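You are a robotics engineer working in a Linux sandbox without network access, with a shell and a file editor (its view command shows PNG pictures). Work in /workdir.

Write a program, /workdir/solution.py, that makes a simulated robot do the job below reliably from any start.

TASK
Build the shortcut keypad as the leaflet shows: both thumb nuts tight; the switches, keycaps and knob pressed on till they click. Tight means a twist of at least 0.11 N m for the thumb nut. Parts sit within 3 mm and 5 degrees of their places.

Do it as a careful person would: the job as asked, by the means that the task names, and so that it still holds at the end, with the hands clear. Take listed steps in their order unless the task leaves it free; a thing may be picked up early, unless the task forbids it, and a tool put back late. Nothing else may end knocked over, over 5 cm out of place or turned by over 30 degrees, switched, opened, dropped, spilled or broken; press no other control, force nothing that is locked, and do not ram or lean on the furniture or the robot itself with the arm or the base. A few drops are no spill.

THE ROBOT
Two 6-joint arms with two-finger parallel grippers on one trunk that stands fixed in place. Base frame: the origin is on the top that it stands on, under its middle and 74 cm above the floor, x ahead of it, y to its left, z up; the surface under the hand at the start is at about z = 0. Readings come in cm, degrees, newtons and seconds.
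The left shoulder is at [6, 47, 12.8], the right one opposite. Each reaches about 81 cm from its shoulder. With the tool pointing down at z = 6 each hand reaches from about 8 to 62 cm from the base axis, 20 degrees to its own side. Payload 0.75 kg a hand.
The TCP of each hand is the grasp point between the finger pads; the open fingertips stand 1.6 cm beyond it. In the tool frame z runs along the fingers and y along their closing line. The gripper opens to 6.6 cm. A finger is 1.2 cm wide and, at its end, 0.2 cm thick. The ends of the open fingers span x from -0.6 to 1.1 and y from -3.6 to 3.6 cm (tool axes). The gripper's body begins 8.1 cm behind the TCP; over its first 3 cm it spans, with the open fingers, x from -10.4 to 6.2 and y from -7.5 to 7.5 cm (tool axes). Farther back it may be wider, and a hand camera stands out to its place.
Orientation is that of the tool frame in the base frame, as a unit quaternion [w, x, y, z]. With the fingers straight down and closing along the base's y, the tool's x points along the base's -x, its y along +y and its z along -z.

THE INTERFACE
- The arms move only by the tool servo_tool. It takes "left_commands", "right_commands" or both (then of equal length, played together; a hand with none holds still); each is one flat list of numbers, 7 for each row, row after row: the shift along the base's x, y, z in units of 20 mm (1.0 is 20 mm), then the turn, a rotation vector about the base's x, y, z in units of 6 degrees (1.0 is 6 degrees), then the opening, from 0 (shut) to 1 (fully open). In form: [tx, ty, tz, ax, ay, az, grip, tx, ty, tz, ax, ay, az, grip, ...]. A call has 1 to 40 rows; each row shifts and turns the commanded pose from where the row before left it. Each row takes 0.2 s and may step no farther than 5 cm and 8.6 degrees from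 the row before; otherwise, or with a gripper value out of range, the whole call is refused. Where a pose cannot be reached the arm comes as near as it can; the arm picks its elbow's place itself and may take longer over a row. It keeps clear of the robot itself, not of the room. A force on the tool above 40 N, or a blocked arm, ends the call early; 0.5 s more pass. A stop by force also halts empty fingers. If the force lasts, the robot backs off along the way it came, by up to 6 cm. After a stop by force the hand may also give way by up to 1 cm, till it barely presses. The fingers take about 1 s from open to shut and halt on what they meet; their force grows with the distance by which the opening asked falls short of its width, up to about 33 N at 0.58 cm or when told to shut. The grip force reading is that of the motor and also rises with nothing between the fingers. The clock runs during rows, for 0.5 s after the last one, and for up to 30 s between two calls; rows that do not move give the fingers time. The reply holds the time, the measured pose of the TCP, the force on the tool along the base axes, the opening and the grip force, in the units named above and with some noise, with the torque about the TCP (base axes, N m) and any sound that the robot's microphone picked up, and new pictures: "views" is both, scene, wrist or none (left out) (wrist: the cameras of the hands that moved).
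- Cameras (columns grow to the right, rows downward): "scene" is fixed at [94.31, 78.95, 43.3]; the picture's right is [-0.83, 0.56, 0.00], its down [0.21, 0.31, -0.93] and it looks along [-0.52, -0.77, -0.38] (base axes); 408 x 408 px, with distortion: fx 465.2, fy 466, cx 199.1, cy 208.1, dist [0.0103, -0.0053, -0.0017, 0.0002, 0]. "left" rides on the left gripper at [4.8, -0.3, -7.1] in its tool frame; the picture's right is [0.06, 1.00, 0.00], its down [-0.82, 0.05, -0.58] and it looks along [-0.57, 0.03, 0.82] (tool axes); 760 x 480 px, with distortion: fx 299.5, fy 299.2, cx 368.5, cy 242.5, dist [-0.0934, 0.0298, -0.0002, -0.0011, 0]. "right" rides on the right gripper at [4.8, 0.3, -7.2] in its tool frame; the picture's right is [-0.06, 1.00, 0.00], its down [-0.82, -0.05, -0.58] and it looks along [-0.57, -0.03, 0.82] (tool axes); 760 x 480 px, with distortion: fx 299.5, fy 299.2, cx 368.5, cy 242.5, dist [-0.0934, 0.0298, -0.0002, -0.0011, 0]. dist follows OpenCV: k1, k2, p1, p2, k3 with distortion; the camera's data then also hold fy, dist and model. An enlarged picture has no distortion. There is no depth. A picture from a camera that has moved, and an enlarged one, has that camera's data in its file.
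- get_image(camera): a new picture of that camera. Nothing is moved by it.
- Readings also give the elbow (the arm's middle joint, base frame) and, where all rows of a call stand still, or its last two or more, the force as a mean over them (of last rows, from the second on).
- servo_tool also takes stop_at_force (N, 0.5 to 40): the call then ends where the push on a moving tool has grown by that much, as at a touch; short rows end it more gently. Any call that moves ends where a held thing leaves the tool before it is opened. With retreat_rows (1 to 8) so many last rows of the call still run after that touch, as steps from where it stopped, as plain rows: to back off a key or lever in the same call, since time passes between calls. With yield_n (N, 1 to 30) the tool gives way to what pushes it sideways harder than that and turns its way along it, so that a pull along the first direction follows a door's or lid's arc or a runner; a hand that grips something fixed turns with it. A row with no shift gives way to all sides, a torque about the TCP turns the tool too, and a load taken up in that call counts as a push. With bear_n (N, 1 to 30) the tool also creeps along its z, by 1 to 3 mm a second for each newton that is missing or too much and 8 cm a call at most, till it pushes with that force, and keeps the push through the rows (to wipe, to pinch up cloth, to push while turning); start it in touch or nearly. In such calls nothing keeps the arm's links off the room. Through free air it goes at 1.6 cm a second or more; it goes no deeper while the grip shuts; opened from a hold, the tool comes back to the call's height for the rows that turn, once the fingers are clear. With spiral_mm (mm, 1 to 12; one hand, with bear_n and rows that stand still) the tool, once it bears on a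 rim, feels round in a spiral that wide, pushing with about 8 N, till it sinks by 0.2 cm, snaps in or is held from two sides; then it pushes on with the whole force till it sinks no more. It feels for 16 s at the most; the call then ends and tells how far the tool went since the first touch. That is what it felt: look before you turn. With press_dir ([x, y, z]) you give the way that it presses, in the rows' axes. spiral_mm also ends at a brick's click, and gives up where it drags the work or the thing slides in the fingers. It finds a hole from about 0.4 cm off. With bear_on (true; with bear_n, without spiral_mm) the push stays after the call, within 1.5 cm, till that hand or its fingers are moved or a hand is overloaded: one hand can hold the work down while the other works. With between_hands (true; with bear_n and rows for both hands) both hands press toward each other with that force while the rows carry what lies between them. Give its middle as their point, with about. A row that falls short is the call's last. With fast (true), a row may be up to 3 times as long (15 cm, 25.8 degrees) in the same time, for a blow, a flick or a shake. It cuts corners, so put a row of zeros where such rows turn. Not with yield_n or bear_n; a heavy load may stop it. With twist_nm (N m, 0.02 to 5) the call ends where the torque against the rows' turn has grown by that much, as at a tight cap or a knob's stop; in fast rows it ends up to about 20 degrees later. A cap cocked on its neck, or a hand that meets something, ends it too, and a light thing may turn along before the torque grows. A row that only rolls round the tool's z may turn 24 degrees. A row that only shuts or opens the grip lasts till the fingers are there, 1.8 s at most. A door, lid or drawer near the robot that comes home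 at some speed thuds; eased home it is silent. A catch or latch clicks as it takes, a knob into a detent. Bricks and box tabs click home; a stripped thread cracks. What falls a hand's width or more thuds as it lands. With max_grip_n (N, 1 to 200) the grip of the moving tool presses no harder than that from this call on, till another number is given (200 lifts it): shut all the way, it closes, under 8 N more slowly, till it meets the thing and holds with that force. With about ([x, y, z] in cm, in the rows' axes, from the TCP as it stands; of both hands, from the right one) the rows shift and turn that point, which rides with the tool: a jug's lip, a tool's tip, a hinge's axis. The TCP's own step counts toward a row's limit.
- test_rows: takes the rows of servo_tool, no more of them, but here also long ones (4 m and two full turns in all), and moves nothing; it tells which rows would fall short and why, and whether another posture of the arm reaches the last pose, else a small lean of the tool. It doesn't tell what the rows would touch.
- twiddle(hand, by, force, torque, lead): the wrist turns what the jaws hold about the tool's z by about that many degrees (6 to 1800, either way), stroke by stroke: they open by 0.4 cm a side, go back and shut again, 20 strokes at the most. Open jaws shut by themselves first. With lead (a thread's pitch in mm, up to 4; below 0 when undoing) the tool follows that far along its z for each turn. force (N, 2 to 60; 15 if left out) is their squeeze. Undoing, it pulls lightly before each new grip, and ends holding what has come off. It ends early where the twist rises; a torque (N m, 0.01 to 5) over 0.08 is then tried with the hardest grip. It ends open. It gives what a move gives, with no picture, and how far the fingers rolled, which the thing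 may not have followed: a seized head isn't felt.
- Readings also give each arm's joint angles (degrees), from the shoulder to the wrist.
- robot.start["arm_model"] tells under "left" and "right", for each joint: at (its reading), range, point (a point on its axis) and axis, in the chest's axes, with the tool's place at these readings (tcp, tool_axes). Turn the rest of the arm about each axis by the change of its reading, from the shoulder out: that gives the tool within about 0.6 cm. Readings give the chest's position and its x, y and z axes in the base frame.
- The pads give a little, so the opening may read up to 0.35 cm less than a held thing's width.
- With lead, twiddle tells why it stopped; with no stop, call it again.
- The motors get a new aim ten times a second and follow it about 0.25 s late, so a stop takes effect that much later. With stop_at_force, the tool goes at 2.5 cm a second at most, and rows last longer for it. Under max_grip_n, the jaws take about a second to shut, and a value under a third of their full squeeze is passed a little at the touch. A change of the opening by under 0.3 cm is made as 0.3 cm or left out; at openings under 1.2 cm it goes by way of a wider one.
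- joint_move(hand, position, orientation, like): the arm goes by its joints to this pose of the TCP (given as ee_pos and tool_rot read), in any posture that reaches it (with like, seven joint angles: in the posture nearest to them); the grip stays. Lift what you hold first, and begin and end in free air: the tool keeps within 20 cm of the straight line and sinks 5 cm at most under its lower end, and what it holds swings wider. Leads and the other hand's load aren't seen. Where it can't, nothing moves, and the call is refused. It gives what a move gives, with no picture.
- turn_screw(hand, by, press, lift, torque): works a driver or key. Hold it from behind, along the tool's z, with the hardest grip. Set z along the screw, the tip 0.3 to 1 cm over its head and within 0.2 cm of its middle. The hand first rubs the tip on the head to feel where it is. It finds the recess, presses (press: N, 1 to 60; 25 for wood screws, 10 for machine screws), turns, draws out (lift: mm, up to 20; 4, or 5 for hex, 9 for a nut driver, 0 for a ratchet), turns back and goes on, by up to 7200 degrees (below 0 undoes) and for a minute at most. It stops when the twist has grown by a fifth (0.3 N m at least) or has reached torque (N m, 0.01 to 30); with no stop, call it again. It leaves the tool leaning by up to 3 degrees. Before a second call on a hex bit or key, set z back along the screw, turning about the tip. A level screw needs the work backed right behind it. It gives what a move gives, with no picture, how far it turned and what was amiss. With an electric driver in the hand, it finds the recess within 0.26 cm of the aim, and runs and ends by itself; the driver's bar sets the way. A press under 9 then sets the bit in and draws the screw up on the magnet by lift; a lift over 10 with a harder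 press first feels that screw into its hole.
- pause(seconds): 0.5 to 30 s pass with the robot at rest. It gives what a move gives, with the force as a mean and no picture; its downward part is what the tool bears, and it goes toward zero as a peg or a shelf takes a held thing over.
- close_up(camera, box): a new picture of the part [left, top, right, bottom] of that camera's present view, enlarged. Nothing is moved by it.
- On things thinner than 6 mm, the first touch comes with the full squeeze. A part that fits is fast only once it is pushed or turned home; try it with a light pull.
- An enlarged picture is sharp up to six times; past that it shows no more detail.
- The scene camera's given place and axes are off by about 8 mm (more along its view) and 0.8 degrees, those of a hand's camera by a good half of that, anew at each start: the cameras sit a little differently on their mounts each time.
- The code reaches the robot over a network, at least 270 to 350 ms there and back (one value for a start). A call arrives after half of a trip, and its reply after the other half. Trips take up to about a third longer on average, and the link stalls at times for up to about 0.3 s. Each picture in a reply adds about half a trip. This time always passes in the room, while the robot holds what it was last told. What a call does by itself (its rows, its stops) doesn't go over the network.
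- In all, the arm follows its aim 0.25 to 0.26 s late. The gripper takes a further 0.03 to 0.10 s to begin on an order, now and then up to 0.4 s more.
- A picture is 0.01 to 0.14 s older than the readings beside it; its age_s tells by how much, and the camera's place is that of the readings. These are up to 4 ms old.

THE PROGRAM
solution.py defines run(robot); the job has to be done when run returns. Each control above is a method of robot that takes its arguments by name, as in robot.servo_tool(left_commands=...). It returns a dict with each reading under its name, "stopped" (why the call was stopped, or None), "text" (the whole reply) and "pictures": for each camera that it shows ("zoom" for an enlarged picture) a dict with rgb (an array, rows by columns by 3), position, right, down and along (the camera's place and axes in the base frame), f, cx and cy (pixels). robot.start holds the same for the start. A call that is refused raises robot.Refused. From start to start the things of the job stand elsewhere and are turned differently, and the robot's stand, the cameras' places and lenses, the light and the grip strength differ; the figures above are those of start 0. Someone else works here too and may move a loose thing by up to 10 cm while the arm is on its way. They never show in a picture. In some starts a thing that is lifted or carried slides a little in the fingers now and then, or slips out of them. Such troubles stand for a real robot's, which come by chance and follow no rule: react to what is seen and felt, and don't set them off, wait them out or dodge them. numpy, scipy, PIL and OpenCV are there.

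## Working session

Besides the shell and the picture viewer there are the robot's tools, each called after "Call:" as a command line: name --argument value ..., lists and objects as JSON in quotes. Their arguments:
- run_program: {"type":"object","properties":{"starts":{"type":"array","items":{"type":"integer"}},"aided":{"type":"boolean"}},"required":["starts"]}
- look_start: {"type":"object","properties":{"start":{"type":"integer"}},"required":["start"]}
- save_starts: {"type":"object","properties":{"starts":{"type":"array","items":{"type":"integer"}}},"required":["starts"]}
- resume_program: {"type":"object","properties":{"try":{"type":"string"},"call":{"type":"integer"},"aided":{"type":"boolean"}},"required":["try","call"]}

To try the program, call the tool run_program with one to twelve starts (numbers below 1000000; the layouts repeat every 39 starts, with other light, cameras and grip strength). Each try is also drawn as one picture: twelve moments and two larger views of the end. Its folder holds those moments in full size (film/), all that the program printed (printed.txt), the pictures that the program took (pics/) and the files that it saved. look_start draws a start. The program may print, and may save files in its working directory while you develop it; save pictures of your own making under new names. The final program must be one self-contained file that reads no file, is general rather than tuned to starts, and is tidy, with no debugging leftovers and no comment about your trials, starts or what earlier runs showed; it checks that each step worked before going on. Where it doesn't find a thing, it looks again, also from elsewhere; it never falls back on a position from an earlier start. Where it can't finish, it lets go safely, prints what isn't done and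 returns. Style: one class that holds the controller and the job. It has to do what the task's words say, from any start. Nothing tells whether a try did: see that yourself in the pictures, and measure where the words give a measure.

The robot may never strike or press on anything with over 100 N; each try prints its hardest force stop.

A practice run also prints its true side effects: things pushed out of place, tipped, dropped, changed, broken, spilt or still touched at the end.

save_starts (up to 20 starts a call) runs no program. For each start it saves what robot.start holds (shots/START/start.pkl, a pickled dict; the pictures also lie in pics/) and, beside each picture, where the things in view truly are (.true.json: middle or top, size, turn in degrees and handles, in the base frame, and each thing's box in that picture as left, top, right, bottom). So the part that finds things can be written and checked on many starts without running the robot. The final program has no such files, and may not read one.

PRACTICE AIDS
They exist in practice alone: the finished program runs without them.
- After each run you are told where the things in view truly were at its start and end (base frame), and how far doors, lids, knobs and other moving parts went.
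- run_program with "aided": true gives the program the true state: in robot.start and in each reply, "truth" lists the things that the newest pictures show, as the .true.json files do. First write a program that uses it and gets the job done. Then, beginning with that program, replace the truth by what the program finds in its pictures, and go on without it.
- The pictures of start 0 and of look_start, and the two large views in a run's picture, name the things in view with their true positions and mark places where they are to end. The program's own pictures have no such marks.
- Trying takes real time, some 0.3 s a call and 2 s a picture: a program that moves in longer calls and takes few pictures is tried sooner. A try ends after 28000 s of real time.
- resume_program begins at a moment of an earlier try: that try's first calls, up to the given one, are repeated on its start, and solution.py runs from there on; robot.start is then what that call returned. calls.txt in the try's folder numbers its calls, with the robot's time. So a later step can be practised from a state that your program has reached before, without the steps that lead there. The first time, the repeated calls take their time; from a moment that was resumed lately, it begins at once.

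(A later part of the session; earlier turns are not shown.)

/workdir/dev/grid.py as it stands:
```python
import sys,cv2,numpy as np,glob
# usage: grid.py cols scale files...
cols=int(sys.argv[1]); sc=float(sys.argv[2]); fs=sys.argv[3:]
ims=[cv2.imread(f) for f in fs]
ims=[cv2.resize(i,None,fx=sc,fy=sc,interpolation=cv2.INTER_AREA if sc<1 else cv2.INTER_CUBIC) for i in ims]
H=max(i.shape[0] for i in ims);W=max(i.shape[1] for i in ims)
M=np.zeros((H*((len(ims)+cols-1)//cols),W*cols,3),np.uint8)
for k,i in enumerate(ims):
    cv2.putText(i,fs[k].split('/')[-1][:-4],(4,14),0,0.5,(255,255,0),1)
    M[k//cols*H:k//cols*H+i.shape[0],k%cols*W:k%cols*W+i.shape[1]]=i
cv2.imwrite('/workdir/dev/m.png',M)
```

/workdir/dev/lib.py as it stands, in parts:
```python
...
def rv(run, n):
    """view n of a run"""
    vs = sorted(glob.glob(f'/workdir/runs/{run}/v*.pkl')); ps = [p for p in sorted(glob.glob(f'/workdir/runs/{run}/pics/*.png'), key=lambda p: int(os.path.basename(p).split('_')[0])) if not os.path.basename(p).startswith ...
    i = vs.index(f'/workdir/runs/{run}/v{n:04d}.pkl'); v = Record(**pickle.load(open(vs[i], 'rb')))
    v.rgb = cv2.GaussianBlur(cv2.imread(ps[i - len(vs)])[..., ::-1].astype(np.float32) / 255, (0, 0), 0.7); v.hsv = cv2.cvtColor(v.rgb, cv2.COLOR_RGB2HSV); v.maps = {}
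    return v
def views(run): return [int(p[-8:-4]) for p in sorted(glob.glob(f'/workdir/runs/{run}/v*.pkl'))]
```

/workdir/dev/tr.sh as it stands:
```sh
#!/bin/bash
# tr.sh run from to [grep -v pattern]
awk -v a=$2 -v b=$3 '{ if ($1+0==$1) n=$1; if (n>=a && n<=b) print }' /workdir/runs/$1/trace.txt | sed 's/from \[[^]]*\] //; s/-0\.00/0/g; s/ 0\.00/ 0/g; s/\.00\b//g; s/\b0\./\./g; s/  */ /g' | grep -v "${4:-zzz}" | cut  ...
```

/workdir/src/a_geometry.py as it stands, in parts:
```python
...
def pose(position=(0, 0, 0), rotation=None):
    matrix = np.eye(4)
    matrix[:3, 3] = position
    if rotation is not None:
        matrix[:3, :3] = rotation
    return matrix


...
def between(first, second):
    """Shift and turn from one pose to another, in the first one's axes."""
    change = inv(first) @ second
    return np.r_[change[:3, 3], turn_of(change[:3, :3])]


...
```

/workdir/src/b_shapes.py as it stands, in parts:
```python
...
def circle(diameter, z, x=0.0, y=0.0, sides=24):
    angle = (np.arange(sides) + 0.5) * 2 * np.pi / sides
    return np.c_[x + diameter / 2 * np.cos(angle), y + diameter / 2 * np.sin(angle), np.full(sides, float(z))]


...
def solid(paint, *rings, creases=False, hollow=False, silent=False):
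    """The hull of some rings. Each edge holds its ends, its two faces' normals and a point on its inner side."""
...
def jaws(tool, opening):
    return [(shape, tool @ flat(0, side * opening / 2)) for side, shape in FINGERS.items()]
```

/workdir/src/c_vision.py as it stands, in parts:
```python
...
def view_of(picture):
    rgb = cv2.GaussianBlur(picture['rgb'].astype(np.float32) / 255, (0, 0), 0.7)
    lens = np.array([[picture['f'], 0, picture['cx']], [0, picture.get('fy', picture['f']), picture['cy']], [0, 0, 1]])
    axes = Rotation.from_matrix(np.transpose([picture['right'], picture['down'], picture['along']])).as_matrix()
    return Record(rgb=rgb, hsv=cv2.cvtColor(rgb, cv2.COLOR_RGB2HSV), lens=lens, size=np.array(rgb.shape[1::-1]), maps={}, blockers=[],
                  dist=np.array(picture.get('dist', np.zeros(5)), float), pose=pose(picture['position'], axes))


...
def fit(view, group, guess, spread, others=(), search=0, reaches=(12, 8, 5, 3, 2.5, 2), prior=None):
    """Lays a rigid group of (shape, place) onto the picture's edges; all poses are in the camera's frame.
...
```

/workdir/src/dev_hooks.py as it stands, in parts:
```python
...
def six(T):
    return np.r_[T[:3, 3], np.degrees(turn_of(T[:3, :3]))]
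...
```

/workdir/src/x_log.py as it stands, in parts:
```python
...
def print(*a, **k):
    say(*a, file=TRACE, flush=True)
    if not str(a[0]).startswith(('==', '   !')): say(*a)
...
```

View /workdir/dev/m.png

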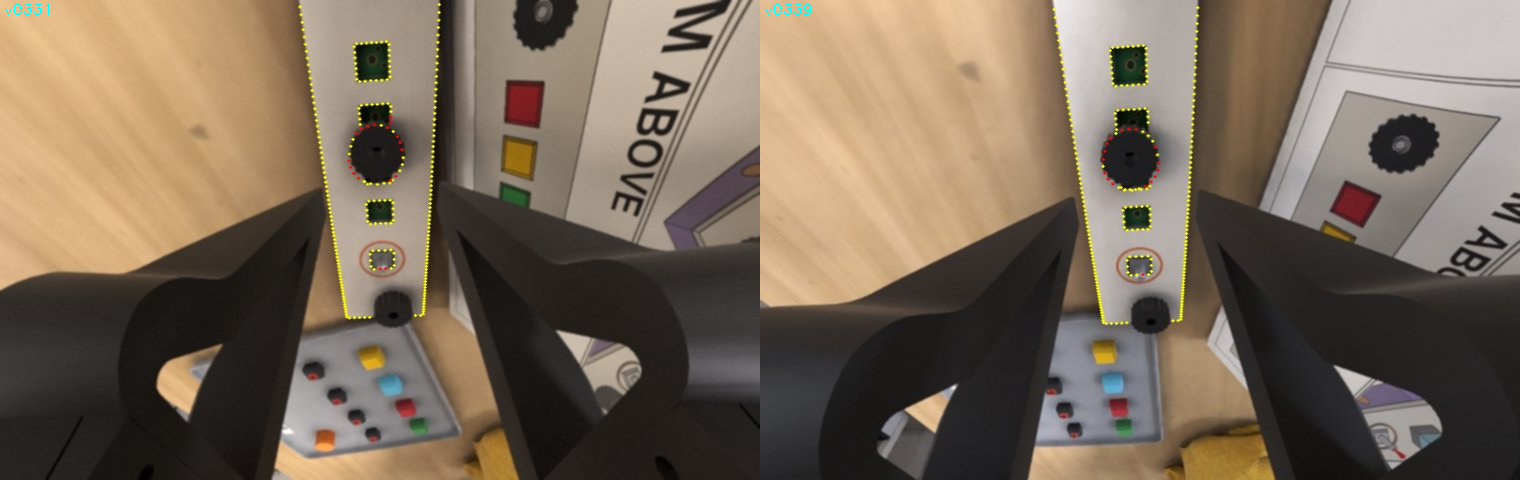

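```bash
cd /workdir; cat dev/lib.py | head -60; W=190 dev/tr.sh 030_start4 318 346 "level"
```

```text
import glob
exec(''.join(open(f).read() for f in sorted(glob.glob('/workdir/src/[a-f]_*.py')))+open('/workdir/src/dev_hooks.py').read())
import json
def rv(run, n):
    """view n of a run"""
    vs = sorted(glob.glob(f'/workdir/runs/{run}/v*.pkl')); ps = [p for p in sorted(glob.glob(f'/workdir/runs/{run}/pics/*.png'), key=lambda p: int(os.path.basename(p).split('_')[0])) if not os.path.basename(p).startswith('000_')]
    i = vs.index(f'/workdir/runs/{run}/v{n:04d}.pkl'); v = Record(**pickle.load(open(vs[i], 'rb')))
    v.rgb = cv2.GaussianBlur(cv2.imread(ps[i - len(vs)])[..., ::-1].astype(np.float32) / 255, (0, 0), 0.7); v.hsv = cv2.cvtColor(v.rgb, cv2.COLOR_RGB2HSV); v.maps = {}
    return v
def views(run): return [int(p[-8:-4]) for p in sorted(glob.glob(f'/workdir/runs/{run}/v*.pkl'))]
 319 668.6 > st r [42.30 -14.58 4.50 0 0 -167.95] True (-1.0 -.9 -1.3 -.2) (-.4 .2 -1.6 .2) (.7 .1 .3 .2) F [7.1, 7.2, .5] sp 5.2
 320 670.1 clasp nut 2.22 F [1.9, 1.8, .7]
 321 672.2 > mv r [42.38 -14.59 4.33 .45 .23 -167.75] err [.01 .01 .15 .12 -.10 -.12] F [3.4, 4.2, 13.7] sp 5.1
 322 678.1 > roll 300 299.6 [42.31 -14.51 4.35 .79 .25 -107.47] twist .012 F [-5.3, -2.9, 6.3] op 2.22 {(8.6, .5): np.float64(2268.4999999999995), (-8.6, .5): np.float64(299.2)}
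 323 679.6 stroke_for right (-8.60,.50) -> (191.74,300)
 324 683.0 > roll -300 -298.4 [42.49 -14.87 3.74 .18 .31 -169.59] twist -.067 F [6.7, 2.5, 3.3] op 3.59 {(8.6, .5): np.float64(2268.4999999999995), (-8.6, .5): np.float64(598.8)}
 325 683.0 . fit case+plate+jaws [41.02 -5.99 .01 0 0 101.86] share .01 n 3 true [39.7, -3.6, 1.6] 98.0 0 d [1.32 -2.39]
 325 683.0 . fit case+plate+jaws [39.67 -6.08 -.10 .72 4.20 98.83] share .58 n 149 true [39.7, -3.6, 1.6] 98.0 0 d [-.03 -2.48]
 330 695.6 > st r [40.71 -14.72 4.50 0 0 -168.26] True (1.9 -1.2 2.5 -.2) (1.6 -2.2 1.0 -.3) (1.6 -2.0 1.2 -.1) (1.6 -1.9 1.2 -.1) (1.6 -1.7 1.2 -.1) F [-1.4, -3.7, -.4] sp 5.7
 331 697.3 clasp nut .0 F [-2.0, -2.6, -.7]
Setback with the thumb nut: the fingers missed the thumb nut.
 331 697.3 recover
 331 697.3 release right 2
 333 701.3 > mv r [40.79 -14.78 6.64 .28 -.47 -168.21] err [-.10 .03 .01 .26 -.20 0] F [1.9, 1.6, -1.3] sp 5.7
 334 704.0 > mv r [40.69 -14.75 10 .54 -.67 -168.21] err [-.03 .13 -.08 .24 -.09 0] F [-2.9, -2.2, -3.0] sp 5.7
 334 704.0 bring_case 2
 334 704.0 screw_on (-8.60,.50)
 334 704.0 stroke_for right (-8.60,.50) -> (192.88,300)
 335 706.5 > mv r [40.71 -14.72 8.10 0 0 -167.12] err [.01 -.01 -.15 -.02 .08 .05] F [-2.4, -3.1, -1.5] sp 5.3
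 336 706.5 . fit case+plate+jaws [39.70 -5.45 .19 -1.88 -1.56 96.64] share .65 n 254 true [39.2, -3.4, 1.6] 95.0 0 d [.50 -2.05]
 337 709.8 stroke_for right (-8.60,.50) -> (194.34,300)
 338 709.8 . fit case+plate+jaws [39.49 -5.21 -.01 -.06 .01 96.61] share .65 n 257 true [39.2, -3.4, 1.6] 95.0 0 d [.29 -1.81]
 343 722.5 > st r [39.91 -13.83 4.50 0 0 -165.66] False (2.1 -.7 11.4 .2) (2.5 .3 10.8 .4) (2.8 .8 10.8 .3) (2.8 1.0 11.0 .1) (2.9 1.1 11.0 .1) F [-7.5, -9.2, 11.5] sp 5.3
 344 724.2 clasp nut .0 F [.0, .3, 2.2]
Setback with the thumb nut: the fingers missed the thumb nut.
 344 724.2 recover
 344 724.2 release right 2
 346 728.6 > mv r [40.25 -14.01 6.64 .57 -.48 -166.04] err [-.25 .12 -.51 .05 .48 -.11] F [5.4, 4.1, .9] sp 5.3
```

```bash
cd /workdir; W=190 dev/tr.sh 030_start2 33 57 "level"; cat src/dev_hooks.py
```

```text
 33 94.8 > mv r [52.66 -33.73 16.39 16.38 -11.47 -125] err [.05 -.09 .20 -.15 -.08 .08] F [4.4, 1.0, 1.8] sp 10.3
 34 94.8 . fit tray [51.62 -35.58 -.05 .18 -.41 59.69] share .94 n 159 true [51.2, -35.4, .7] 60.0 0 d [.42 -.18]
 34 94.8 . fit weight [57.55 -39.15 .45 0 -.01 59.62] share .73 n 35 true [57.1, -38.8, .9] 60.0 0 d [.45 -.35]
 34 94.8 . fit weight [59.40 -35.69 .45 .06 -.04 62.16] share .42 n 23 true [57.1, -38.8, .9] 60.0 0 d [2.30 3.11]
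 34 94.8 . fit weight [55.17 -42.88 .44 -.06 .01 56.54] share .35 n 16 true [57.1, -38.8, .9] 60.0 0 d [-1.93 -4.08]
 34 94.8 . fit weight [65.44 -35.72 .47 0 0 59.68] share .39 n 26 true [57.1, -38.8, .9] 60.0 0 d [8.34 3.08]
 34 94.8 spot_part view weight [51.50 -35.64 .45] 22 -> None
 35 100.6 > mv r [50.21 -33.73 16.39 16.38 11.47 -55] err [.07 .05 -.02 .19 .08 -.13] F [6.0, 1.1, 1.2] sp 5.7
 36 100.6 . fit tray [51.39 -35.44 -.01 -.65 .70 59.89] share .98 n 163 true [51.2, -35.4, .7] 60.0 0 d [.19 -.04]
 36 100.6 . fit weight [57.52 -38.67 .38 -.11 -.08 59.90] share 1 n 59 true [57.1, -38.8, .9] 60.0 0 d [.42 .13]
 36 100.6 . fit weight [59.47 -35.32 .34 .01 -.09 59.83] share .81 n 35 true [57.1, -38.8, .9] 60.0 0 d [2.37 3.48]
 36 100.6 . fit weight [55.27 -42.51 .39 -.22 .09 59.43] share .52 n 29 true [57.1, -38.8, .9] 60.0 0 d [-1.83 -3.71]
 36 100.6 . fit weight [61.59 -32.11 .42 -.04 .02 56.01] share .54 n 14 true [57.1, -38.8, .9] 60.0 0 d [4.49 6.69]
 36 100.6 . fit weight [62.50 -40.71 .47 0 0 59.92] share .46 n 24 true [57.1, -38.8, .9] 60.0 0 d [5.40 -1.91]
 36 100.6 . fit weight [47.37 -19.04 .45 .01 -.01 55.18] share .35 n 7 true [57.1, -38.8, .9] 60.0 0 d [-9.73 19.76]
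 36 100.6 . fit weight [60.08 -44.90 .47 0 0 59.86] share .43 n 23 true [57.1, -38.8, .9] 60.0 0 d [2.98 -6.10]
 36 100.6 spot_part view weight [51.59 -35.25 .45] 22 -> [57.49 -38.65 .45 0 0 59.90]
 36 100.6 choose_grasp right weight [57.49 -38.65 .45 0 0 59.90] ([41.60 -4.40 5.50 0 0 95.31],[33.64 -5.14 5.50 0 0 95.31]) -> [-.98 0 1.76 0 -25 180]
 36 100.6 pick right weight [57.49 -38.65 .45 0 0 59.90] [-.98 0 1.76 0 -25 180]
 37 106.5 > mv r [57.01 -39.50 7.21 21.63 -12.54 -120.10] err [-.08 -.22 -.01 -.15 -.06 -.05] F [2.3, .0, -1.2] sp 10.9
 38 106.5 . fit tray [51.77 -35.75 .04 .25 -.47 59.01] share .74 n 62 true [51.2, -35.4, .7] 60.0 0 d [.57 -.35]
 38 106.5 . fit weight [57.53 -39.33 .39 .12 .02 59.04] share .99 n 104 true [57.1, -38.8, .9] 60.0 0 d [.43 -.53]
 39 109.7 > mv r [57.02 -40.17 4.21 21.44 -12.86 -120.96] err [-.03 .08 -.06 -.27 .06 -.01] F [1.6, .0, -.1] sp 11.6
 40 109.7 . fit weight [57.52 -39.41 .37 .11 .13 58.83] share 1 n 133 true [57.1, -38.8, .9] 60.0 0 d [.42 -.61]
 41 112.3 > st r [57.02 -40.24 3.61 21.39 -12.94 -121.17] True (-.4 -.6 -.2 .1) F [-2.8, .0, -2.4] sp 11.8
 43 116.6 > st r [57.02 -40.24 2.21 21.39 -12.94 -121.17] True (-1.6 .6 -.0 .1) (-.8 -.1 -.7 -.2) F [-3.6, 1.6, -.6] sp 12.0
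 44 118.2 clasp weight .0 F [4.4, .0, -.6]
Setback with the brass weight: the fingers missed the brass weight.
 44 118.2 recover
 44 118.2 release right 2
 46 122.2 > mv r [57.06 -40.23 4.23 21.28 -12.99 -120.95] err [-.06 -.04 -.20 -.32 .10 -.08] F [.3, -.7, -1.8] sp 11.6
 47 125.0 > mv r [57 -40.27 10 20.95 -12.91 -121.01] err [.08 .02 .09 .13 -.21 .04] F [-.7, .2, -1.2] sp 10.2
 47 125.0 bring_case 0
 47 125.0 lay_in weight
 47 125.0 find_part right weight
 48 128.9 > mv r [57.52 -37.27 16.39 20 0 -90] err [.16 .02 -.07 .18 .23 .18] F [.1, .1, -.8] sp 3.0
 49 128.9 . fit weight [57.36 -38.93 .40 .04 -.02 60.10] share 1 n 62 true [57.1, -38.8, .9] 60.0 0 d [.26 -.13]
 49 128.9 . fit weight [55.32 -42.45 .35 -.04 .02 59.40] share .59 n 34 true [57.1, -38.8, .9] 60.0 0 d [-1.78 -3.65]
 49 128.9 . fit weight [59.44 -35.28 .41 .03 -.01 60.43] share .55 n 36 true [57.1, -38.8, .9] 60.0 0 d [2.34 3.52]
 49 128.9 . fit weight [63.50 -38.42 .44 -.01 0 60.01] share .50 n 29 true [57.1, -38.8, .9] 60.0 0 d [6.40 .38]
 49 128.9 . fit weight [61.18 -42.45 .43 -.01 0 60.11] share .47 n 28 true [57.1, -38.8, .9] 60.0 0 d [4.08 -3.65]
 49 128.9 spot_part view weight [57.52 -39.41 .42] 15 -> [57.36 -38.92 .45 0 0 60.10]
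 49 128.9 choose_grasp right weight [57.36 -38.92 .45 0 0 60.10] ([41.60 -4.40 5.50 0 0 95.31],[33.64 -5.14 5.50 0 0 95.31]) -> [-.98 0 1.76 0 -25 180]
 49 128.9 pick right weight [57.36 -38.92 .45 0 0 60.10] [-.98 0 1.76 0 -25 180]
 50 133.4 > mv r [56.88 -39.76 7.21 21.67 -12.46 -119.90] err [-.11 -.10 .06 .06 -.29 .27] F [2.3, .9, -.3] sp 11.0
 51 133.4 . fit tray [51.70 -35.83 -.01 0 .02 59.14] share .80 n 71 true [51.2, -35.4, .7] 60.0 0 d [.50 -.43]
 51 133.4 . fit weight [57.52 -39.36 .38 .11 -.01 59.13] share .99 n 104 true [57.1, -38.8, .9] 60.0 0 d [.42 -.56]
 52 136.8 > mv r [57.02 -40.20 4.21 21.46 -12.83 -120.87] err [.17 -.03 .05 .15 .02 -.01] F [1.3, .9, -1.2] sp 11.6
 53 136.8 . fit weight [57.54 -39.43 .37 -.10 -.47 58.89] share .99 n 129 true [57.1, -38.8, .9] 60.0 0 d [.44 -.63]
 54 139.5 > st r [57.04 -40.26 3.61 21.40 -12.92 -121.11] True (.2 -.4 1.6 -.0) F [1.4, -.7, .5] sp 11.8
 55 141.8 > st r [57.04 -40.26 2.21 21.40 -12.92 -121.11] True (.6 -.3 -.1 .1) F [2.1, -1.2, .7] sp 12.0
 56 143.4 clasp weight .0 F [2.2, .1, -1.5]
Setback with the brass weight: the fingers missed the brass weight.
 56 143.4 recover
 56 143.4 release right 2


# ================= development only
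import pickle, time, os, copy, traceback
np.set_printoptions(precision=2, suppress=True, linewidth=220)
LOG = []
STATES = {}
VIEWS = []
def draw(v, *fits, scale=1):
    im = cv2.resize((v.rgb[..., ::-1] * 255).astype(np.uint8), None, fx=scale, fy=scale, interpolation=cv2.INTER_CUBIC)
    for f in fits:
        s = f.samples
        if s is None: continue
        for p, g in zip(s.at, s.good):
            cv2.circle(im, tuple((((p + .5) * scale - .5) * 16).round().astype(int)), 14, (0, 255, 255) if g else (0, 0, 255), -1, cv2.LINE_AA, 4)
    return im
def shot(v, tag, *fits):
    n = len(LOG)
    cv2.imwrite(f'v{n:03d}_{tag}.jpg', draw(v, *fits), [1, 92])
    d = {k: x for k, x in vars(v).items() if k not in ('rgb', 'hsv', 'maps', 'arm')}
    d.update(rgb=cv2.imencode('.png', (v.rgb * 255).round().astype(np.uint8))[1], arm=copy.deepcopy(v.arm), fits=[(f.pose, getattr(f, 'place', None)) for f in fits])
    pickle.dump(d, open(f'v{n:03d}_{tag}.pkl', 'wb'))
def load_view(path):
    d = pickle.load(open(path, 'rb')); v = Record(**d); v.rgb = cv2.imdecode(d['rgb'], 1).astype(np.float32) / 255
    v.hsv = cv2.cvtColor(v.rgb, cv2.COLOR_RGB2HSV); v.maps = {}
    return v
def six(T):
    return np.r_[T[:3, 3], np.degrees(turn_of(T[:3, :3]))]
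def xyzt(T):
    return np.r_[T[:3, 3], -np.degrees(righting(T[:3, 2] * np.sign(T[2, 2])))[:2], yaw_of(T if T[2, 2] > 0 else T @ pose(rotation=DOWN))]
def dsix(A, B):
    return np.r_[B[:3, 3] - A[:3, 3], np.degrees(turn_of(B[:3, :3] @ A[:3, :3].T))]
class Spy:
    def __init__(s, robot): s.r = robot; s.start = robot.start; s.Refused = robot.Refused; s.truth = robot.start.get('truth')
    def __getattr__(s, name):
        def f(**k):
            r = getattr(s.r, name)(**k)
            LOG.append((name, k, {a: b for a, b in r.items() if a != 'pictures'}))
            if r.get('truth') and r.get('pictures'): s.truth = r['truth']
            if name not in ('get_image', 'close_up'):
                extra = {a: b for a, b in r.items() if not a.startswith(('left_', 'right_', 'chest')) and a not in ('t', 'text', 'pictures', 'truth', 'stopped', 'stops so far') and 'mean force' not in a and 'joints allow' not in a}
                if extra or r['stopped']: print('   !', len(LOG), name, r['t'], r['stopped'], extra)
            return r
        return f
def things(truth):
    T = {}
    for t in (truth['things'] if isinstance(truth, dict) else truth): T.setdefault(t['name'], []).append(t)
    return T
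def save_state(b, tag=''):
    print('== state', len(LOG), tag, 't', b.reply['t'])
    pickle.dump((len(LOG), {k: ({a: c for a, c in v.items() if a != 'pictures'} if k == 'reply' else v) for k, v in vars(b).items() if k != 'robot'}), open(f'state{len(LOG):03d}.pkl', 'wb'))
def load_state(robot, path):
    b = KeypadBuilder.__new__(KeypadBuilder); n, d = pickle.load(open(path, 'rb')); b.stage = None; vars(b).update(d); b.robot = robot
    LOG.extend([None] * n)
    return b
def run(robot):
    try: experiment(Spy(robot))
    except Exception: traceback.print_exc(file=__import__('sys').stdout)
    pickle.dump(LOG, open('log.pkl', 'wb'))
```

```bash
cd /workdir; python3 dev/grid.py 2 1.0 runs/030_start2/v0038.jpg runs/030_start2/v0040.jpg runs/030_start4/v0336.jpg runs/030_start4/v0338.jpg; W=190 dev/tr.sh 030_start2 36 41 "zzz" | grep level; ls runs/030_start2 | head -30 | tr '\n' ' '
```

```text
 36 100.6 . level [51.59 -35.25 0 0 0 59.89] twist [-2.93 .06 3.34] lift -1.18
 38 106.5 . level [51.71 -35.78 0 0 0 59.01] twist [-3.10 .57 3.35] lift -1.25
calls.txt film film.png log.pkl pics printed.txt solution.py state015.pkl state110.pkl trace.txt v0003.jpg v0003.pkl v0005.jpg v0005.pkl v0008.jpg v0008.pkl v0010.jpg v0010.pkl v0012.jpg v0012.pkl v0015.jpg v0015.pkl v0017.jpg v0017.pkl v0019.jpg v0019.pkl v0030.jpg v0030.pkl v0032.jpg v0032.pkl 
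```

View /workdir/dev/m.png

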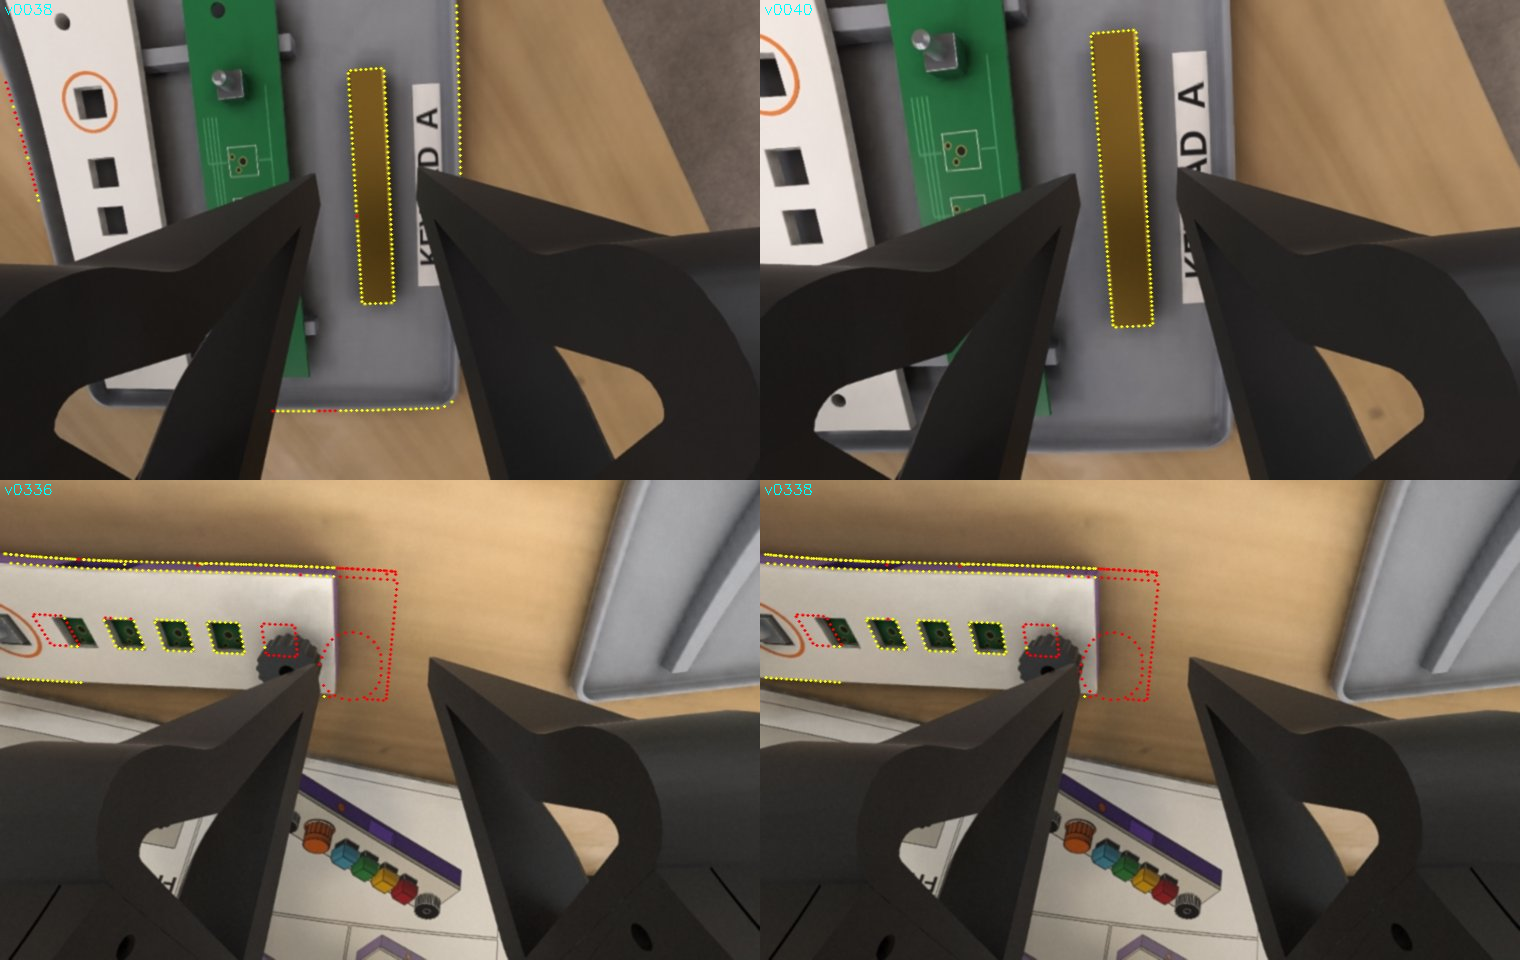

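```bash
cd /workdir/dev; cat > t30.py <<'E'
from lib import *
for run in ['030_start2','030_start0','030_start4','030_start13','030_start16','030_start35']:
    vs = views(run); out=[]
    for n in vs[:14]:
        v = rv(run, n)
        if v.size[0]!=760 or np.abs(v.dist).max()==0: continue
        op = abs((inv(v.blockers[0][1]) @ v.blockers[1][1])[1,3])
        f = fit(v, jaws(np.eye(4), op), v.arm.eye, np.array([.5,.5,.7,.4,.4,.4]), reaches=(12,8,5,3,2))
        print(run, n, v.arm.name, '%.2f'%op, 'eye', six(v.arm.eye)[:3], 'refit', six(inv(v.arm.eye) @ f.pose), '%.2f %d'%(f.share,f.count))
E
python3 t30.py | awk 'NR<=16 || NR%4==0'
```

```text
030_start2 3 right 6.60 eye [-0.34 -0.71  8.41] refit [ 0.07  0.07 -0.22 -0.14  0.09  0.03] 0.63 122
030_start2 5 right 6.60 eye [-0.34 -0.71  8.41] refit [ 0.06  0.06 -0.18 -0.16  0.06  0.  ] 0.61 117
030_start2 8 left 6.60 eye [ 0.16 -0.32  8.85] refit [-0.    0.    0.    0.05 -0.09  0.06] 0.96 183
030_start2 10 left 6.60 eye [ 0.16 -0.32  8.85] refit [-0.    0.01  0.    0.06 -0.08  0.1 ] 0.94 179
030_start2 12 left 6.60 eye [ 0.16 -0.32  8.85] refit [-0.    0.    0.    0.05 -0.11  0.07] 0.93 176
030_start2 15 right 6.60 eye [-0.34 -0.71  8.41] refit [ 0.01  0.   -0.01 -0.15  0.   -0.16] 0.58 112
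030_start2 17 right 6.60 eye [-0.34 -0.71  8.41] refit [ 0.01  0.01 -0.02 -0.15 -0.01 -0.12] 0.59 115
030_start2 19 right 6.60 eye [-0.34 -0.71  8.41] refit [ 0.01  0.01 -0.02 -0.15 -0.02 -0.13] 0.58 113
030_start2 30 right 6.60 eye [-0.34 -0.71  8.41] refit [ 0.   -0.    0.01 -0.11 -0.1  -0.14] 0.56 108
030_start2 32 right 6.60 eye [-0.34 -0.71  8.41] refit [ 0.01  0.01 -0.03 -0.13 -0.02 -0.14] 0.58 113
030_start2 34 right 6.60 eye [-0.34 -0.71  8.41] refit [ 0.08  0.1  -0.27 -0.15  0.1   0.1 ] 0.65 126
030_start2 36 right 6.60 eye [-0.34 -0.71  8.41] refit [-0.   -0.01  0.03 -0.13 -0.07 -0.18] 0.57 110
030_start2 38 right 2.90 eye [-0.34 -0.71  8.41] refit [ 0.23  0.31 -0.83 -0.3   0.37  0.49] 0.93 181
030_start2 40 right 2.90 eye [-0.34 -0.71  8.41] refit [ 0.23  0.31 -0.82 -0.27  0.39  0.5 ] 0.91 178
030_start0 3 right 6.61 eye [ 0.   -0.05  8.51] refit [-0.    0.    0.   -0.01 -0.06  0.01] 0.99 185
030_start0 5 right 6.61 eye [ 0.   -0.05  8.51] refit [-0.    0.    0.   -0.04 -0.05 -0.01] 0.99 186
030_start0 14 left 6.61 eye [ 0.44 -0.21  7.94] refit [ 0.    0.   -0.01 -0.01  0.03  0.02] 0.98 190
030_start0 34 right 6.61 eye [ 0.   -0.05  8.51] refit [-0.    0.    0.01 -0.01 -0.07  0.  ] 0.99 185
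030_start0 48 right 1.54 eye [ 0.   -0.05  8.51] refit [-0.02  0.    0.04 -0.04  0.04 -0.11] 0.89 159
030_start4 10 left 6.59 eye [ 0.12 -0.4   8.76] refit [-0.    0.   -0.    0.09 -0.04  0.08] 0.97 185
030_start4 19 right 6.59 eye [ 0.14 -0.37  8.53] refit [-0.   -0.   -0.   -0.01 -0.01 -0.04] 0.98 186
030_start4 31 right 1.52 eye [ 0.14 -0.37  8.53] refit [ 0.03  0.   -0.09 -0.1   0.03 -0.19] 0.94 171
030_start13 5 right 6.59 eye [0.25 0.12 8.11] refit [-0.    0.    0.    0.06 -0.02  0.07] 0.99 188
030_start13 15 right 6.59 eye [0.25 0.12 8.11] refit [-0.    0.    0.    0.1   0.03  0.09] 0.99 187
030_start13 23 right 2.90 eye [0.25 0.12 8.11] refit [-0.01  0.01  0.03  0.01  0.05 -0.08] 0.96 174
030_start13 49 right 2.83 eye [0.25 0.12 8.11] refit [ 0.    0.   -0.01  0.01  0.07 -0.1 ] 0.99 181
030_start16 10 left 6.60 eye [-0.01 -0.11  9.2 ] refit [ 0.    0.   -0.    0.09 -0.02  0.1 ] 0.94 174
030_start16 19 right 6.60 eye [ 0.38 -0.23  8.56] refit [-0.   -0.   -0.   -0.09 -0.05 -0.05] 1.00 187
030_start16 35 right 2.85 eye [ 0.38 -0.23  8.56] refit [ 0.    0.   -0.01 -0.11  0.   -0.11] 0.95 172
030_start35 5 right 6.61 eye [-0.03 -0.13  7.9 ] refit [-0.   -0.    0.   -0.08 -0.07 -0.07] 0.99 194
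030_start35 15 right 6.61 eye [-0.03 -0.13  7.9 ] refit [-0.   -0.    0.01 -0.08 -0.03 -0.09] 1.00 195
030_start35 31 right 6.57 eye [-0.03 -0.13  7.9 ] refit [-0.   -0.   -0.   -0.08 -0.07 -0.07] 0.97 189
030_start35 39 right 2.85 eye [-0.03 -0.13  7.9 ] refit [ 0.02  0.   -0.06 -0.11 -0.04 -0.12] 0.95 181
```

```bash
cd /workdir/dev; ls ../shots | wc -l; ls ../shots | tr '\n' ' '; cat > t31.py <<'E'
from lib import *
import sys
def toolpose(r, n):
    w,x,y,z = r[n+'_tool_rot']; return pose(r[n+'_ee_pos'], Rotation.from_quat([x,y,z,w]).as_matrix())
def ff(view, guess, opening):
    spread = np.array([0.5, 0.5, 0.7, 0.4, 0.4, 0.4])
    shape = jaws(np.eye(4), opening); fits=[]
    for depth in (0, -0.6, 0.6, -1.2, 1.2):
        rough = fit(view, shape, pose(guess[:3,3]*(1+depth/norm(guess[:3,3])), guess[:3,:3]), spread, search=36, reaches=(16, 12, 8, 5), prior=guess)
        fits.append(fit(view, shape, rough.pose, spread, reaches=(5, 3, 2), prior=guess))
    return fits
for p in sorted(glob.glob('/workdir/shots/*/start.pkl'), key=lambda p:int(p.split('/')[-2])):
    r = pickle.load(open(p,'rb'))
    for n in ('left','right'):
        v = view_of(r['pictures'][n]); g = inv(v.pose) @ toolpose(r,n)
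        fs = ff(v, g, r[n+'_opening']); b = max(fs, key=lambda f:f.count)
        if min(f.share for f in fs)<.9: print(p.split('/')[-2], n, ' '.join('%.2f'%f.share for f in fs), six(inv(g)@b.pose), max(norm(between(b.pose,f.pose)[:3]) for f in fs if f.share>b.share-.03).round(2))
E
time python3 t31.py
```

```text
40
0 1 10 11 12 13 14 15 16 17 18 19 2 20 21 22 23 24 25 26 27 28 29 3 30 31 32 33 34 35 36 37 38 39 4 5 6 7 8 9 0 left 0.99 0.99 0.99 0.99 0.66 [ 0.35  0.4  -0.45  0.32  0.25  0.06] 0.0
0 right 0.97 0.97 0.97 0.59 0.97 [-0.09 -0.09 -0.06 -0.18 -0.25 -0.01] 0.0
1 left 0.99 0.99 0.99 0.65 0.99 [ 0.09  0.31  0.17 -0.01  0.12  0.52] 0.0
1 right 0.95 0.95 0.95 0.59 0.95 [-0.28 -0.01  0.31 -0.15 -0.08  0.17] 0.0
2 left 0.94 0.61 0.94 0.64 0.94 [ 0.01  0.16  0.32 -0.15 -0.29  0.83] 0.0
2 right 0.63 0.96 0.61 0.96 0.48 [ 0.78  0.07 -0.63 -0.37 -0.05 -0.2 ] 0.0
3 right 0.78 0.60 0.96 0.47 0.96 [-0.7   0.38  1.59 -0.41  0.17 -0.5 ] 0.0
4 left 0.96 0.64 0.96 0.70 0.96 [ 0.04  0.15  0.32  0.6  -0.14  0.45] 0.0
5 right 0.62 0.94 0.51 0.94 0.50 [ 0.39 -0.13 -1.17 -0.18 -0.59 -0.2 ] 0.0
6 left 0.95 0.95 0.95 0.66 0.95 [-0.22 -0.04  0.4  -0.11 -0.27  0.13] 0.0
6 right 0.93 0.70 0.93 0.70 0.93 [-0.26 -0.32  0.84  0.23 -0.35 -0.06] 0.0
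7 left 0.84 0.83 0.83 0.61 0.83 [ 0.03  0.01  0.37  0.44 -0.08 -0.12] 0.0
7 right 0.64 0.96 0.53 0.96 0.53 [ 0.67  0.36 -0.56 -0.22 -0.06 -0.01] 0.0
8 left 0.62 0.51 0.50 1.00 0.48 [ 0.66 -0.2  -1.22  0.1  -0.48  0.23] 0.0
8 right 0.96 0.96 0.96 0.73 0.96 [ 0.32 -0.24  0.05  0.02  0.06 -0.25] 0.0
9 left 0.99 0.99 0.99 0.65 0.68 [-0.04  0.32 -0.25 -0.01 -0.07  0.86] 0.0
9 right 0.93 0.67 0.93 0.93 0.93 [-0.33 -0.67  0.73 -0.16  0.47  0.29] 0.0
10 right 0.99 0.99 0.63 0.76 0.64 [ 0.26 -0.41 -0.31  0.38 -0.26 -0.28] 0.0
11 left 0.96 0.96 0.96 0.66 0.96 [ 0.42 -0.44  0.24  0.3  -0.34  0.18] 0.0
12 left 0.95 0.95 0.95 0.62 0.95 [ 0.04  0.    0.34  0.57 -0.66  0.33] 0.0
13 left 0.96 0.59 0.96 0.59 0.96 [-0.45  0.18  0.45  0.08  0.02 -0.32] 0.0
14 left 0.95 0.95 0.69 0.95 0.51 [ 0.21 -0.21 -0.68  0.06 -0.29  0.44] 0.0
14 right 0.96 0.96 0.64 0.96 0.64 [ 0.4   0.13 -0.17 -0.21  0.03  0.11] 0.0
15 left 0.98 0.98 0.61 0.98 0.49 [ 0.48 -0.28 -0.58  0.23  0.12 -0.1 ] 0.0
15 right 0.97 0.97 0.97 0.64 0.97 [-0.34  0.3  -0.01 -0.26  0.02 -0.62] 0.0
16 left 0.95 0.62 0.95 0.95 0.95 [-0.41 -0.02  0.52  0.21  0.05  0.42] 0.0
17 left 0.98 0.98 0.66 0.67 0.53 [ 0.45 -0.01  0.07  0.21 -0.63  0.28] 0.0
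17 right 1.00 1.00 1.00 0.71 0.65 [ 0.09  0.07  0.08 -0.34 -0.09 -0.46] 0.0
18 left 0.99 0.99 0.99 0.99 0.85 [ 0.16 -0.31 -0.05  0.07 -0.45  0.32] 0.0
18 right 0.98 0.98 0.98 0.71 0.98 [-0.04 -0.41  0.05  0.28 -0.18 -0.32] 0.0
19 left 0.97 0.97 0.97 0.97 0.68 [ 0.04 -0.51 -0.36 -0.15 -0.21  0.1 ] 0.0
19 right 1.00 1.00 1.00 0.73 1.00 [-0.09 -0.36  0.18 -0.05  0.11 -0.3 ] 0.0
20 left 0.96 0.96 0.96 0.64 0.63 [0.61 0.16 0.14 0.45 0.23 0.39] 0.0
20 right 0.95 0.59 0.95 0.61 0.95 [-0.63 -0.24  0.92  0.28 -0.24 -0.1 ] 0.0
21 left 0.99 0.99 0.99 0.72 0.99 [-0.14  0.63  0.1   0.48 -0.07 -0.05] 0.0
21 right 0.98 0.98 0.98 0.69 0.53 [ 0.05  0.31 -0.34 -0.08 -0.16 -0.18] 0.0
22 left 0.99 0.99 0.99 0.58 0.99 [-0.11 -0.1   0.14  0.51 -0.22 -0.04] 0.0
22 right 0.98 0.98 0.98 0.59 0.98 [-0.2  -0.15 -0.32 -0.28 -0.23 -0.16] 0.0
23 left 0.94 0.63 0.94 0.94 0.94 [-0.68 -0.21  0.59  0.62 -0.    0.65] 0.0
23 right 0.97 0.97 0.97 0.61 0.97 [-0.37 -0.39  0.32 -0.01 -0.17 -0.13] 0.0
24 left 0.94 0.71 0.94 0.71 0.94 [-0.22 -0.04  0.58  0.15 -0.11  0.36] 0.0
24 right 0.99 0.99 0.99 0.63 0.99 [ 0.05  0.17 -0.13 -0.02 -0.39 -0.05] 0.0
25 left 0.99 0.99 0.99 0.65 0.99 [-0.06  0.32 -0.01  0.23 -0.62  0.05] 0.0
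25 right 0.95 0.95 0.65 0.95 0.56 [ 0.42 -0.06 -0.31 -0.41 -0.25 -0.17] 0.0
26 left 0.93 0.60 0.93 0.61 0.93 [-0.11 -0.22  0.6   0.76 -0.    0.02] 0.0
26 right 0.95 0.95 0.95 0.95 0.64 [-0.06  0.09 -0.18 -0.15 -0.07  0.47] 0.0
27 right 0.99 0.99 0.99 0.72 0.99 [-0.04  0.09  0.08  0.31 -0.08  0.25] 0.0
28 left 0.97 0.97 0.61 0.97 0.58 [ 0.6  -0.08 -0.12  0.2  -0.29  0.57] 0.0
28 right 0.99 0.99 0.99 0.60 0.73 [-0.13 -0.08 -0.48 -0.33 -0.41 -0.34] 0.0
29 left 0.97 0.97 0.96 0.97 0.44 [ 0.56 -0.83 -0.44 -0.07 -0.05  0.21] 0.0
29 right 0.96 0.96 0.96 0.70 0.63 [ 0.22 -0.29 -0.09 -0.26 -0.   -0.9 ] 0.0
30 left 1.00 1.00 1.00 1.00 0.51 [ 0.27 -0.01 -0.59  0.09 -0.11 -0.05] 0.0
30 right 0.99 0.99 0.99 0.71 0.99 [-0.11 -0.01 -0.04 -0.28 -0.17 -0.32] 0.0
31 left 0.68 0.65 0.93 0.92 0.93 [-0.67  0.09  1.1   0.19 -0.02  0.31] 0.0
31 right 0.95 0.95 0.52 0.95 0.53 [ 0.14  0.39 -0.78 -0.56  0.2   0.01] 0.0
32 left 0.64 0.98 0.48 0.98 0.49 [ 0.45 -0.44 -0.92  0.34 -0.08  0.26] 0.0
32 right 0.98 0.98 0.62 0.98 0.65 [ 0.47 -0.29 -0.55  0.26 -0.09 -0.01] 0.0
33 left 0.94 0.66 0.94 0.63 0.94 [-0.33  0.41  0.79  0.42 -0.27  0.07] 0.0
33 right 0.98 0.98 0.98 0.98 0.64 [ 0.39 -0.24 -0.01 -0.36 -0.33  0.3 ] 0.0
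34 left 0.97 0.97 0.62 0.64 0.63 [ 0.28 -0.27 -0.26  0.15  0.03  0.81] 0.0
34 right 0.99 0.99 0.99 0.65 0.99 [-0.3  -0.36 -0.42  0.14 -0.26  0.09] 0.0
35 left 1.00 1.00 1.00 0.66 1.00 [ 0.39  0.03 -0.1   0.73 -0.17  0.11] 0.0
35 right 0.96 0.96 0.66 0.96 0.63 [ 0.35 -0.05 -0.54 -0.22 -0.09 -0.69] 0.0
36 left 0.98 0.98 0.98 0.73 0.58 [ 0.23 -0.42 -0.18  0.47  0.36  0.55] 0.0
36 right 1.00 0.66 1.00 1.00 1.00 [-0.63  0.14  0.33 -0.2  -0.26 -0.58] 0.0
37 right 0.99 0.99 0.99 0.99 0.67 [-0.16  0.08 -0.37 -0.12 -0.03 -0.01] 0.0
38 right 0.95 0.95 0.95 0.95 0.46 [-0.05  0.48 -0.16 -0.43 -0.55 -0.53] 0.0
39 left 0.98 0.98 0.47 0.98 0.47 [ 0.97 -0.11 -0.22 -0.09 -0.    0.03] 0.0
39 right 0.97 0.97 0.97 0.74 0.66 [ 0.28 -0.19  0.14  0.15 -0.39 -0.36] 0.0
real	0m16.491s
user	0m16.291s
sys	0m0.950s
```

```bash
cd /workdir/dev; cat > t32.py <<'E'
from lib import *
data=[]
for run in ['030_start0','030_start4','030_start13','030_start16','030_start35']:
    for n in views(run):
        d = pickle.load(open(f'/workdir/runs/{run}/v{n:04d}.pkl','rb'))
        fs=[f for f in d['fits'] if f[0]=='nut']
        if len(fs) in (1,2): data.append((run,n,fs[-1]))
import random; random.seed(1); data=random.sample(data,36)+[x for x in data if (x[0],x[1]) in (('030_start16',331),('030_start13',339))]
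for run,n,f in data:
    v=rv(run,n); o=[]
    for d,h in ((2.44,1.27),(2.38,1.27),(2.32,1.27),(2.38,1.35),(2.32,1.35)):
        sh=[solid('dark', circle(d, 0), circle(d, h))]
        r=fit(v,[(sh,np.eye(4))],f[1],np.array([.2,.2,.3,1,1,.01]),v.blockers,0,(5,3,2.5,2))
        o.append('%.2f/%d z%.2f'%(r.share,r.count,between(f[1],r.pose)[2]))
    print(run[9:],n,'%.1f'%norm(f[1][:3,3]),*o,sep='  ')
E
time python3 t32.py
```

```text
4  147  12.4  0.75/18 z0.00  0.50/12 z0.06  0.50/12 z0.29  0.50/12 z0.00  0.50/12 z0.22
16  138  14.3  1.00/24 z-0.01  0.96/23 z0.18  0.62/15 z0.23  1.00/24 z0.14  0.83/20 z0.27
35  299  11.9  0.50/12 z-0.02  0.50/12 z0.21  0.50/12 z0.41  0.50/12 z0.14  0.50/12 z0.36
35  153  9.7  0.00/0 z0.00  0.00/0 z0.00  0.51/18 z0.15  0.59/20 z0.05  0.51/18 z0.07
16  448  10.9  0.63/17 z-0.03  0.58/11 z0.06  0.44/7 z0.01  0.65/15 z0.06  0.38/6 z0.02
0  342  13.2  0.82/23 z-0.01  0.71/20 z0.05  0.61/17 z0.13  0.75/21 z0.01  0.68/19 z0.09
4  304  13.5  0.81/21 z-0.00  0.73/19 z0.04  0.56/15 z0.10  0.82/23 z0.08  0.68/19 z0.11
0  549  13.3  0.64/18 z0.01  0.61/17 z0.10  0.43/12 z0.09  0.64/18 z0.08  0.39/11 z0.05
13  434  15.2  1.00/24 z0.04  0.92/22 z0.18  0.42/10 z0.08  0.96/23 z0.15  0.62/15 z0.18
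35  303  9.9  0.59/20 z0.04  0.50/17 z0.05  0.51/18 z0.25  0.50/17 z-0.02  0.50/17 z0.17
13  396  10.8  0.61/17 z0.02  0.67/12 z0.01  0.50/9 z0.11  0.58/14 z-0.03  0.50/9 z0.06
13  413  13.1  0.92/22 z-0.00  0.75/18 z0.11  0.58/14 z0.28  0.79/19 z0.07  0.58/14 z0.24
16  372  15.5  1.00/24 z0.02  1.00/24 z0.15  0.67/16 z0.23  1.00/24 z0.12  0.79/19 z0.25
13  347  12.8  1.00/24 z-0.01  0.88/21 z0.17  0.71/17 z0.26  0.88/21 z0.13  0.71/17 z0.22
4  278  10.7  0.50/17 z0.02  0.37/10 z0.08  0.38/10 z0.27  0.52/15 z0.10  0.37/10 z0.19
0  371  9.5  0.56/19 z0.05  0.59/20 z0.03  0.57/20 z0.22  0.59/20 z-0.04  0.56/19 z0.15
13  420  10.9  0.00/0 z0.00  0.00/0 z0.00  0.50/6 z0.11  0.62/13 z0.02  0.56/9 z0.11
0  212  9.5  0.00/0 z0.00  0.79/11 z0.00  0.67/8 z0.05  0.75/12 z-0.07  0.77/10 z0.03
13  351  10.9  0.65/17 z-0.03  0.71/12 z0.06  0.53/9 z0.14  0.65/13 z0.02  0.59/10 z0.12
13  390  15.3  1.00/24 z0.01  1.00/24 z0.17  0.50/12 z0.13  1.00/24 z0.13  0.79/19 z0.29
16  322  10.7  0.00/0 z0.00  0.52/15 z0.16  0.29/5 z0.01  0.52/16 z0.13  0.40/10 z0.11
0  202  13.7  0.85/22 z0.01  0.81/21 z0.08  0.58/15 z0.11  0.74/20 z0.01  0.75/21 z0.12
16  401  10.9  0.60/15 z-0.04  0.62/10 z0.09  0.44/7 z0.02  0.59/13 z0.05  0.38/6 z0.11
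35  155  9.8  0.00/0 z-0.00  0.00/0 z-0.00  0.49/17 z0.17  0.53/18 z-0.00  0.49/17 z0.09
13  124  12.7  0.92/22 z0.05  0.71/17 z0.04  0.58/14 z0.23  0.79/19 z-0.01  0.62/15 z0.18
4  294  10.3  0.64/14 z0.02  0.65/13 z0.03  0.50/10 z0.09  0.65/13 z0.04  0.65/13 z-0.02
16  315  12.9  0.75/18 z0.00  0.54/13 z0.05  0.50/12 z0.27  0.62/15 z-0.01  0.50/12 z0.21
0  373  9.5  0.00/0 z0.00  0.57/20 z-0.01  0.49/17 z0.18  0.60/21 z-0.08  0.51/18 z0.11
13  152  14.3  1.00/24 z0.01  0.92/22 z0.09  0.71/17 z0.21  1.00/24 z0.07  0.75/18 z0.19
16  442  12.9  1.00/24 z0.03  0.83/20 z0.17  0.62/15 z0.30  0.88/21 z0.15  0.67/16 z0.26
0  210  9.5  0.55/17 z-0.01  0.62/18 z0.02  0.54/15 z0.03  0.64/18 z-0.08  0.67/18 z-0.03
16  374  12.9  0.67/16 z-0.07  0.54/13 z0.12  0.50/12 z0.32  0.58/14 z0.06  0.50/12 z0.28
16  129  10.8  0.62/16 z-0.02  0.53/9 z-0.00  0.53/9 z0.20  0.57/12 z-0.06  0.53/9 z0.13
0  204  11.0  0.68/19 z0.01  0.75/21 z0.01  0.68/19 z0.15  0.63/19 z-0.02  0.63/19 z0.04
35  144  12.0  0.50/12 z-0.03  0.50/12 z0.19  0.50/12 z0.40  0.50/12 z0.13  0.50/12 z0.34
4  288  14.9  0.58/15 z-0.03  0.50/13 z-0.04  0.42/11 z0.08  0.46/12 z-0.03  0.42/11 z-0.00
13  339  14.5  0.38/10 z0.01  0.46/12 z-0.04  0.54/14 z0.01  0.48/13 z-0.05  0.44/12 z-0.01
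16  331  14.9  0.46/12 z0.04  0.42/11 z0.00  0.50/13 z0.06  0.35/9 z-0.05  0.46/12 z0.01
real	0m2.937s
user	0m2.863s
sys	0m0.140s
```

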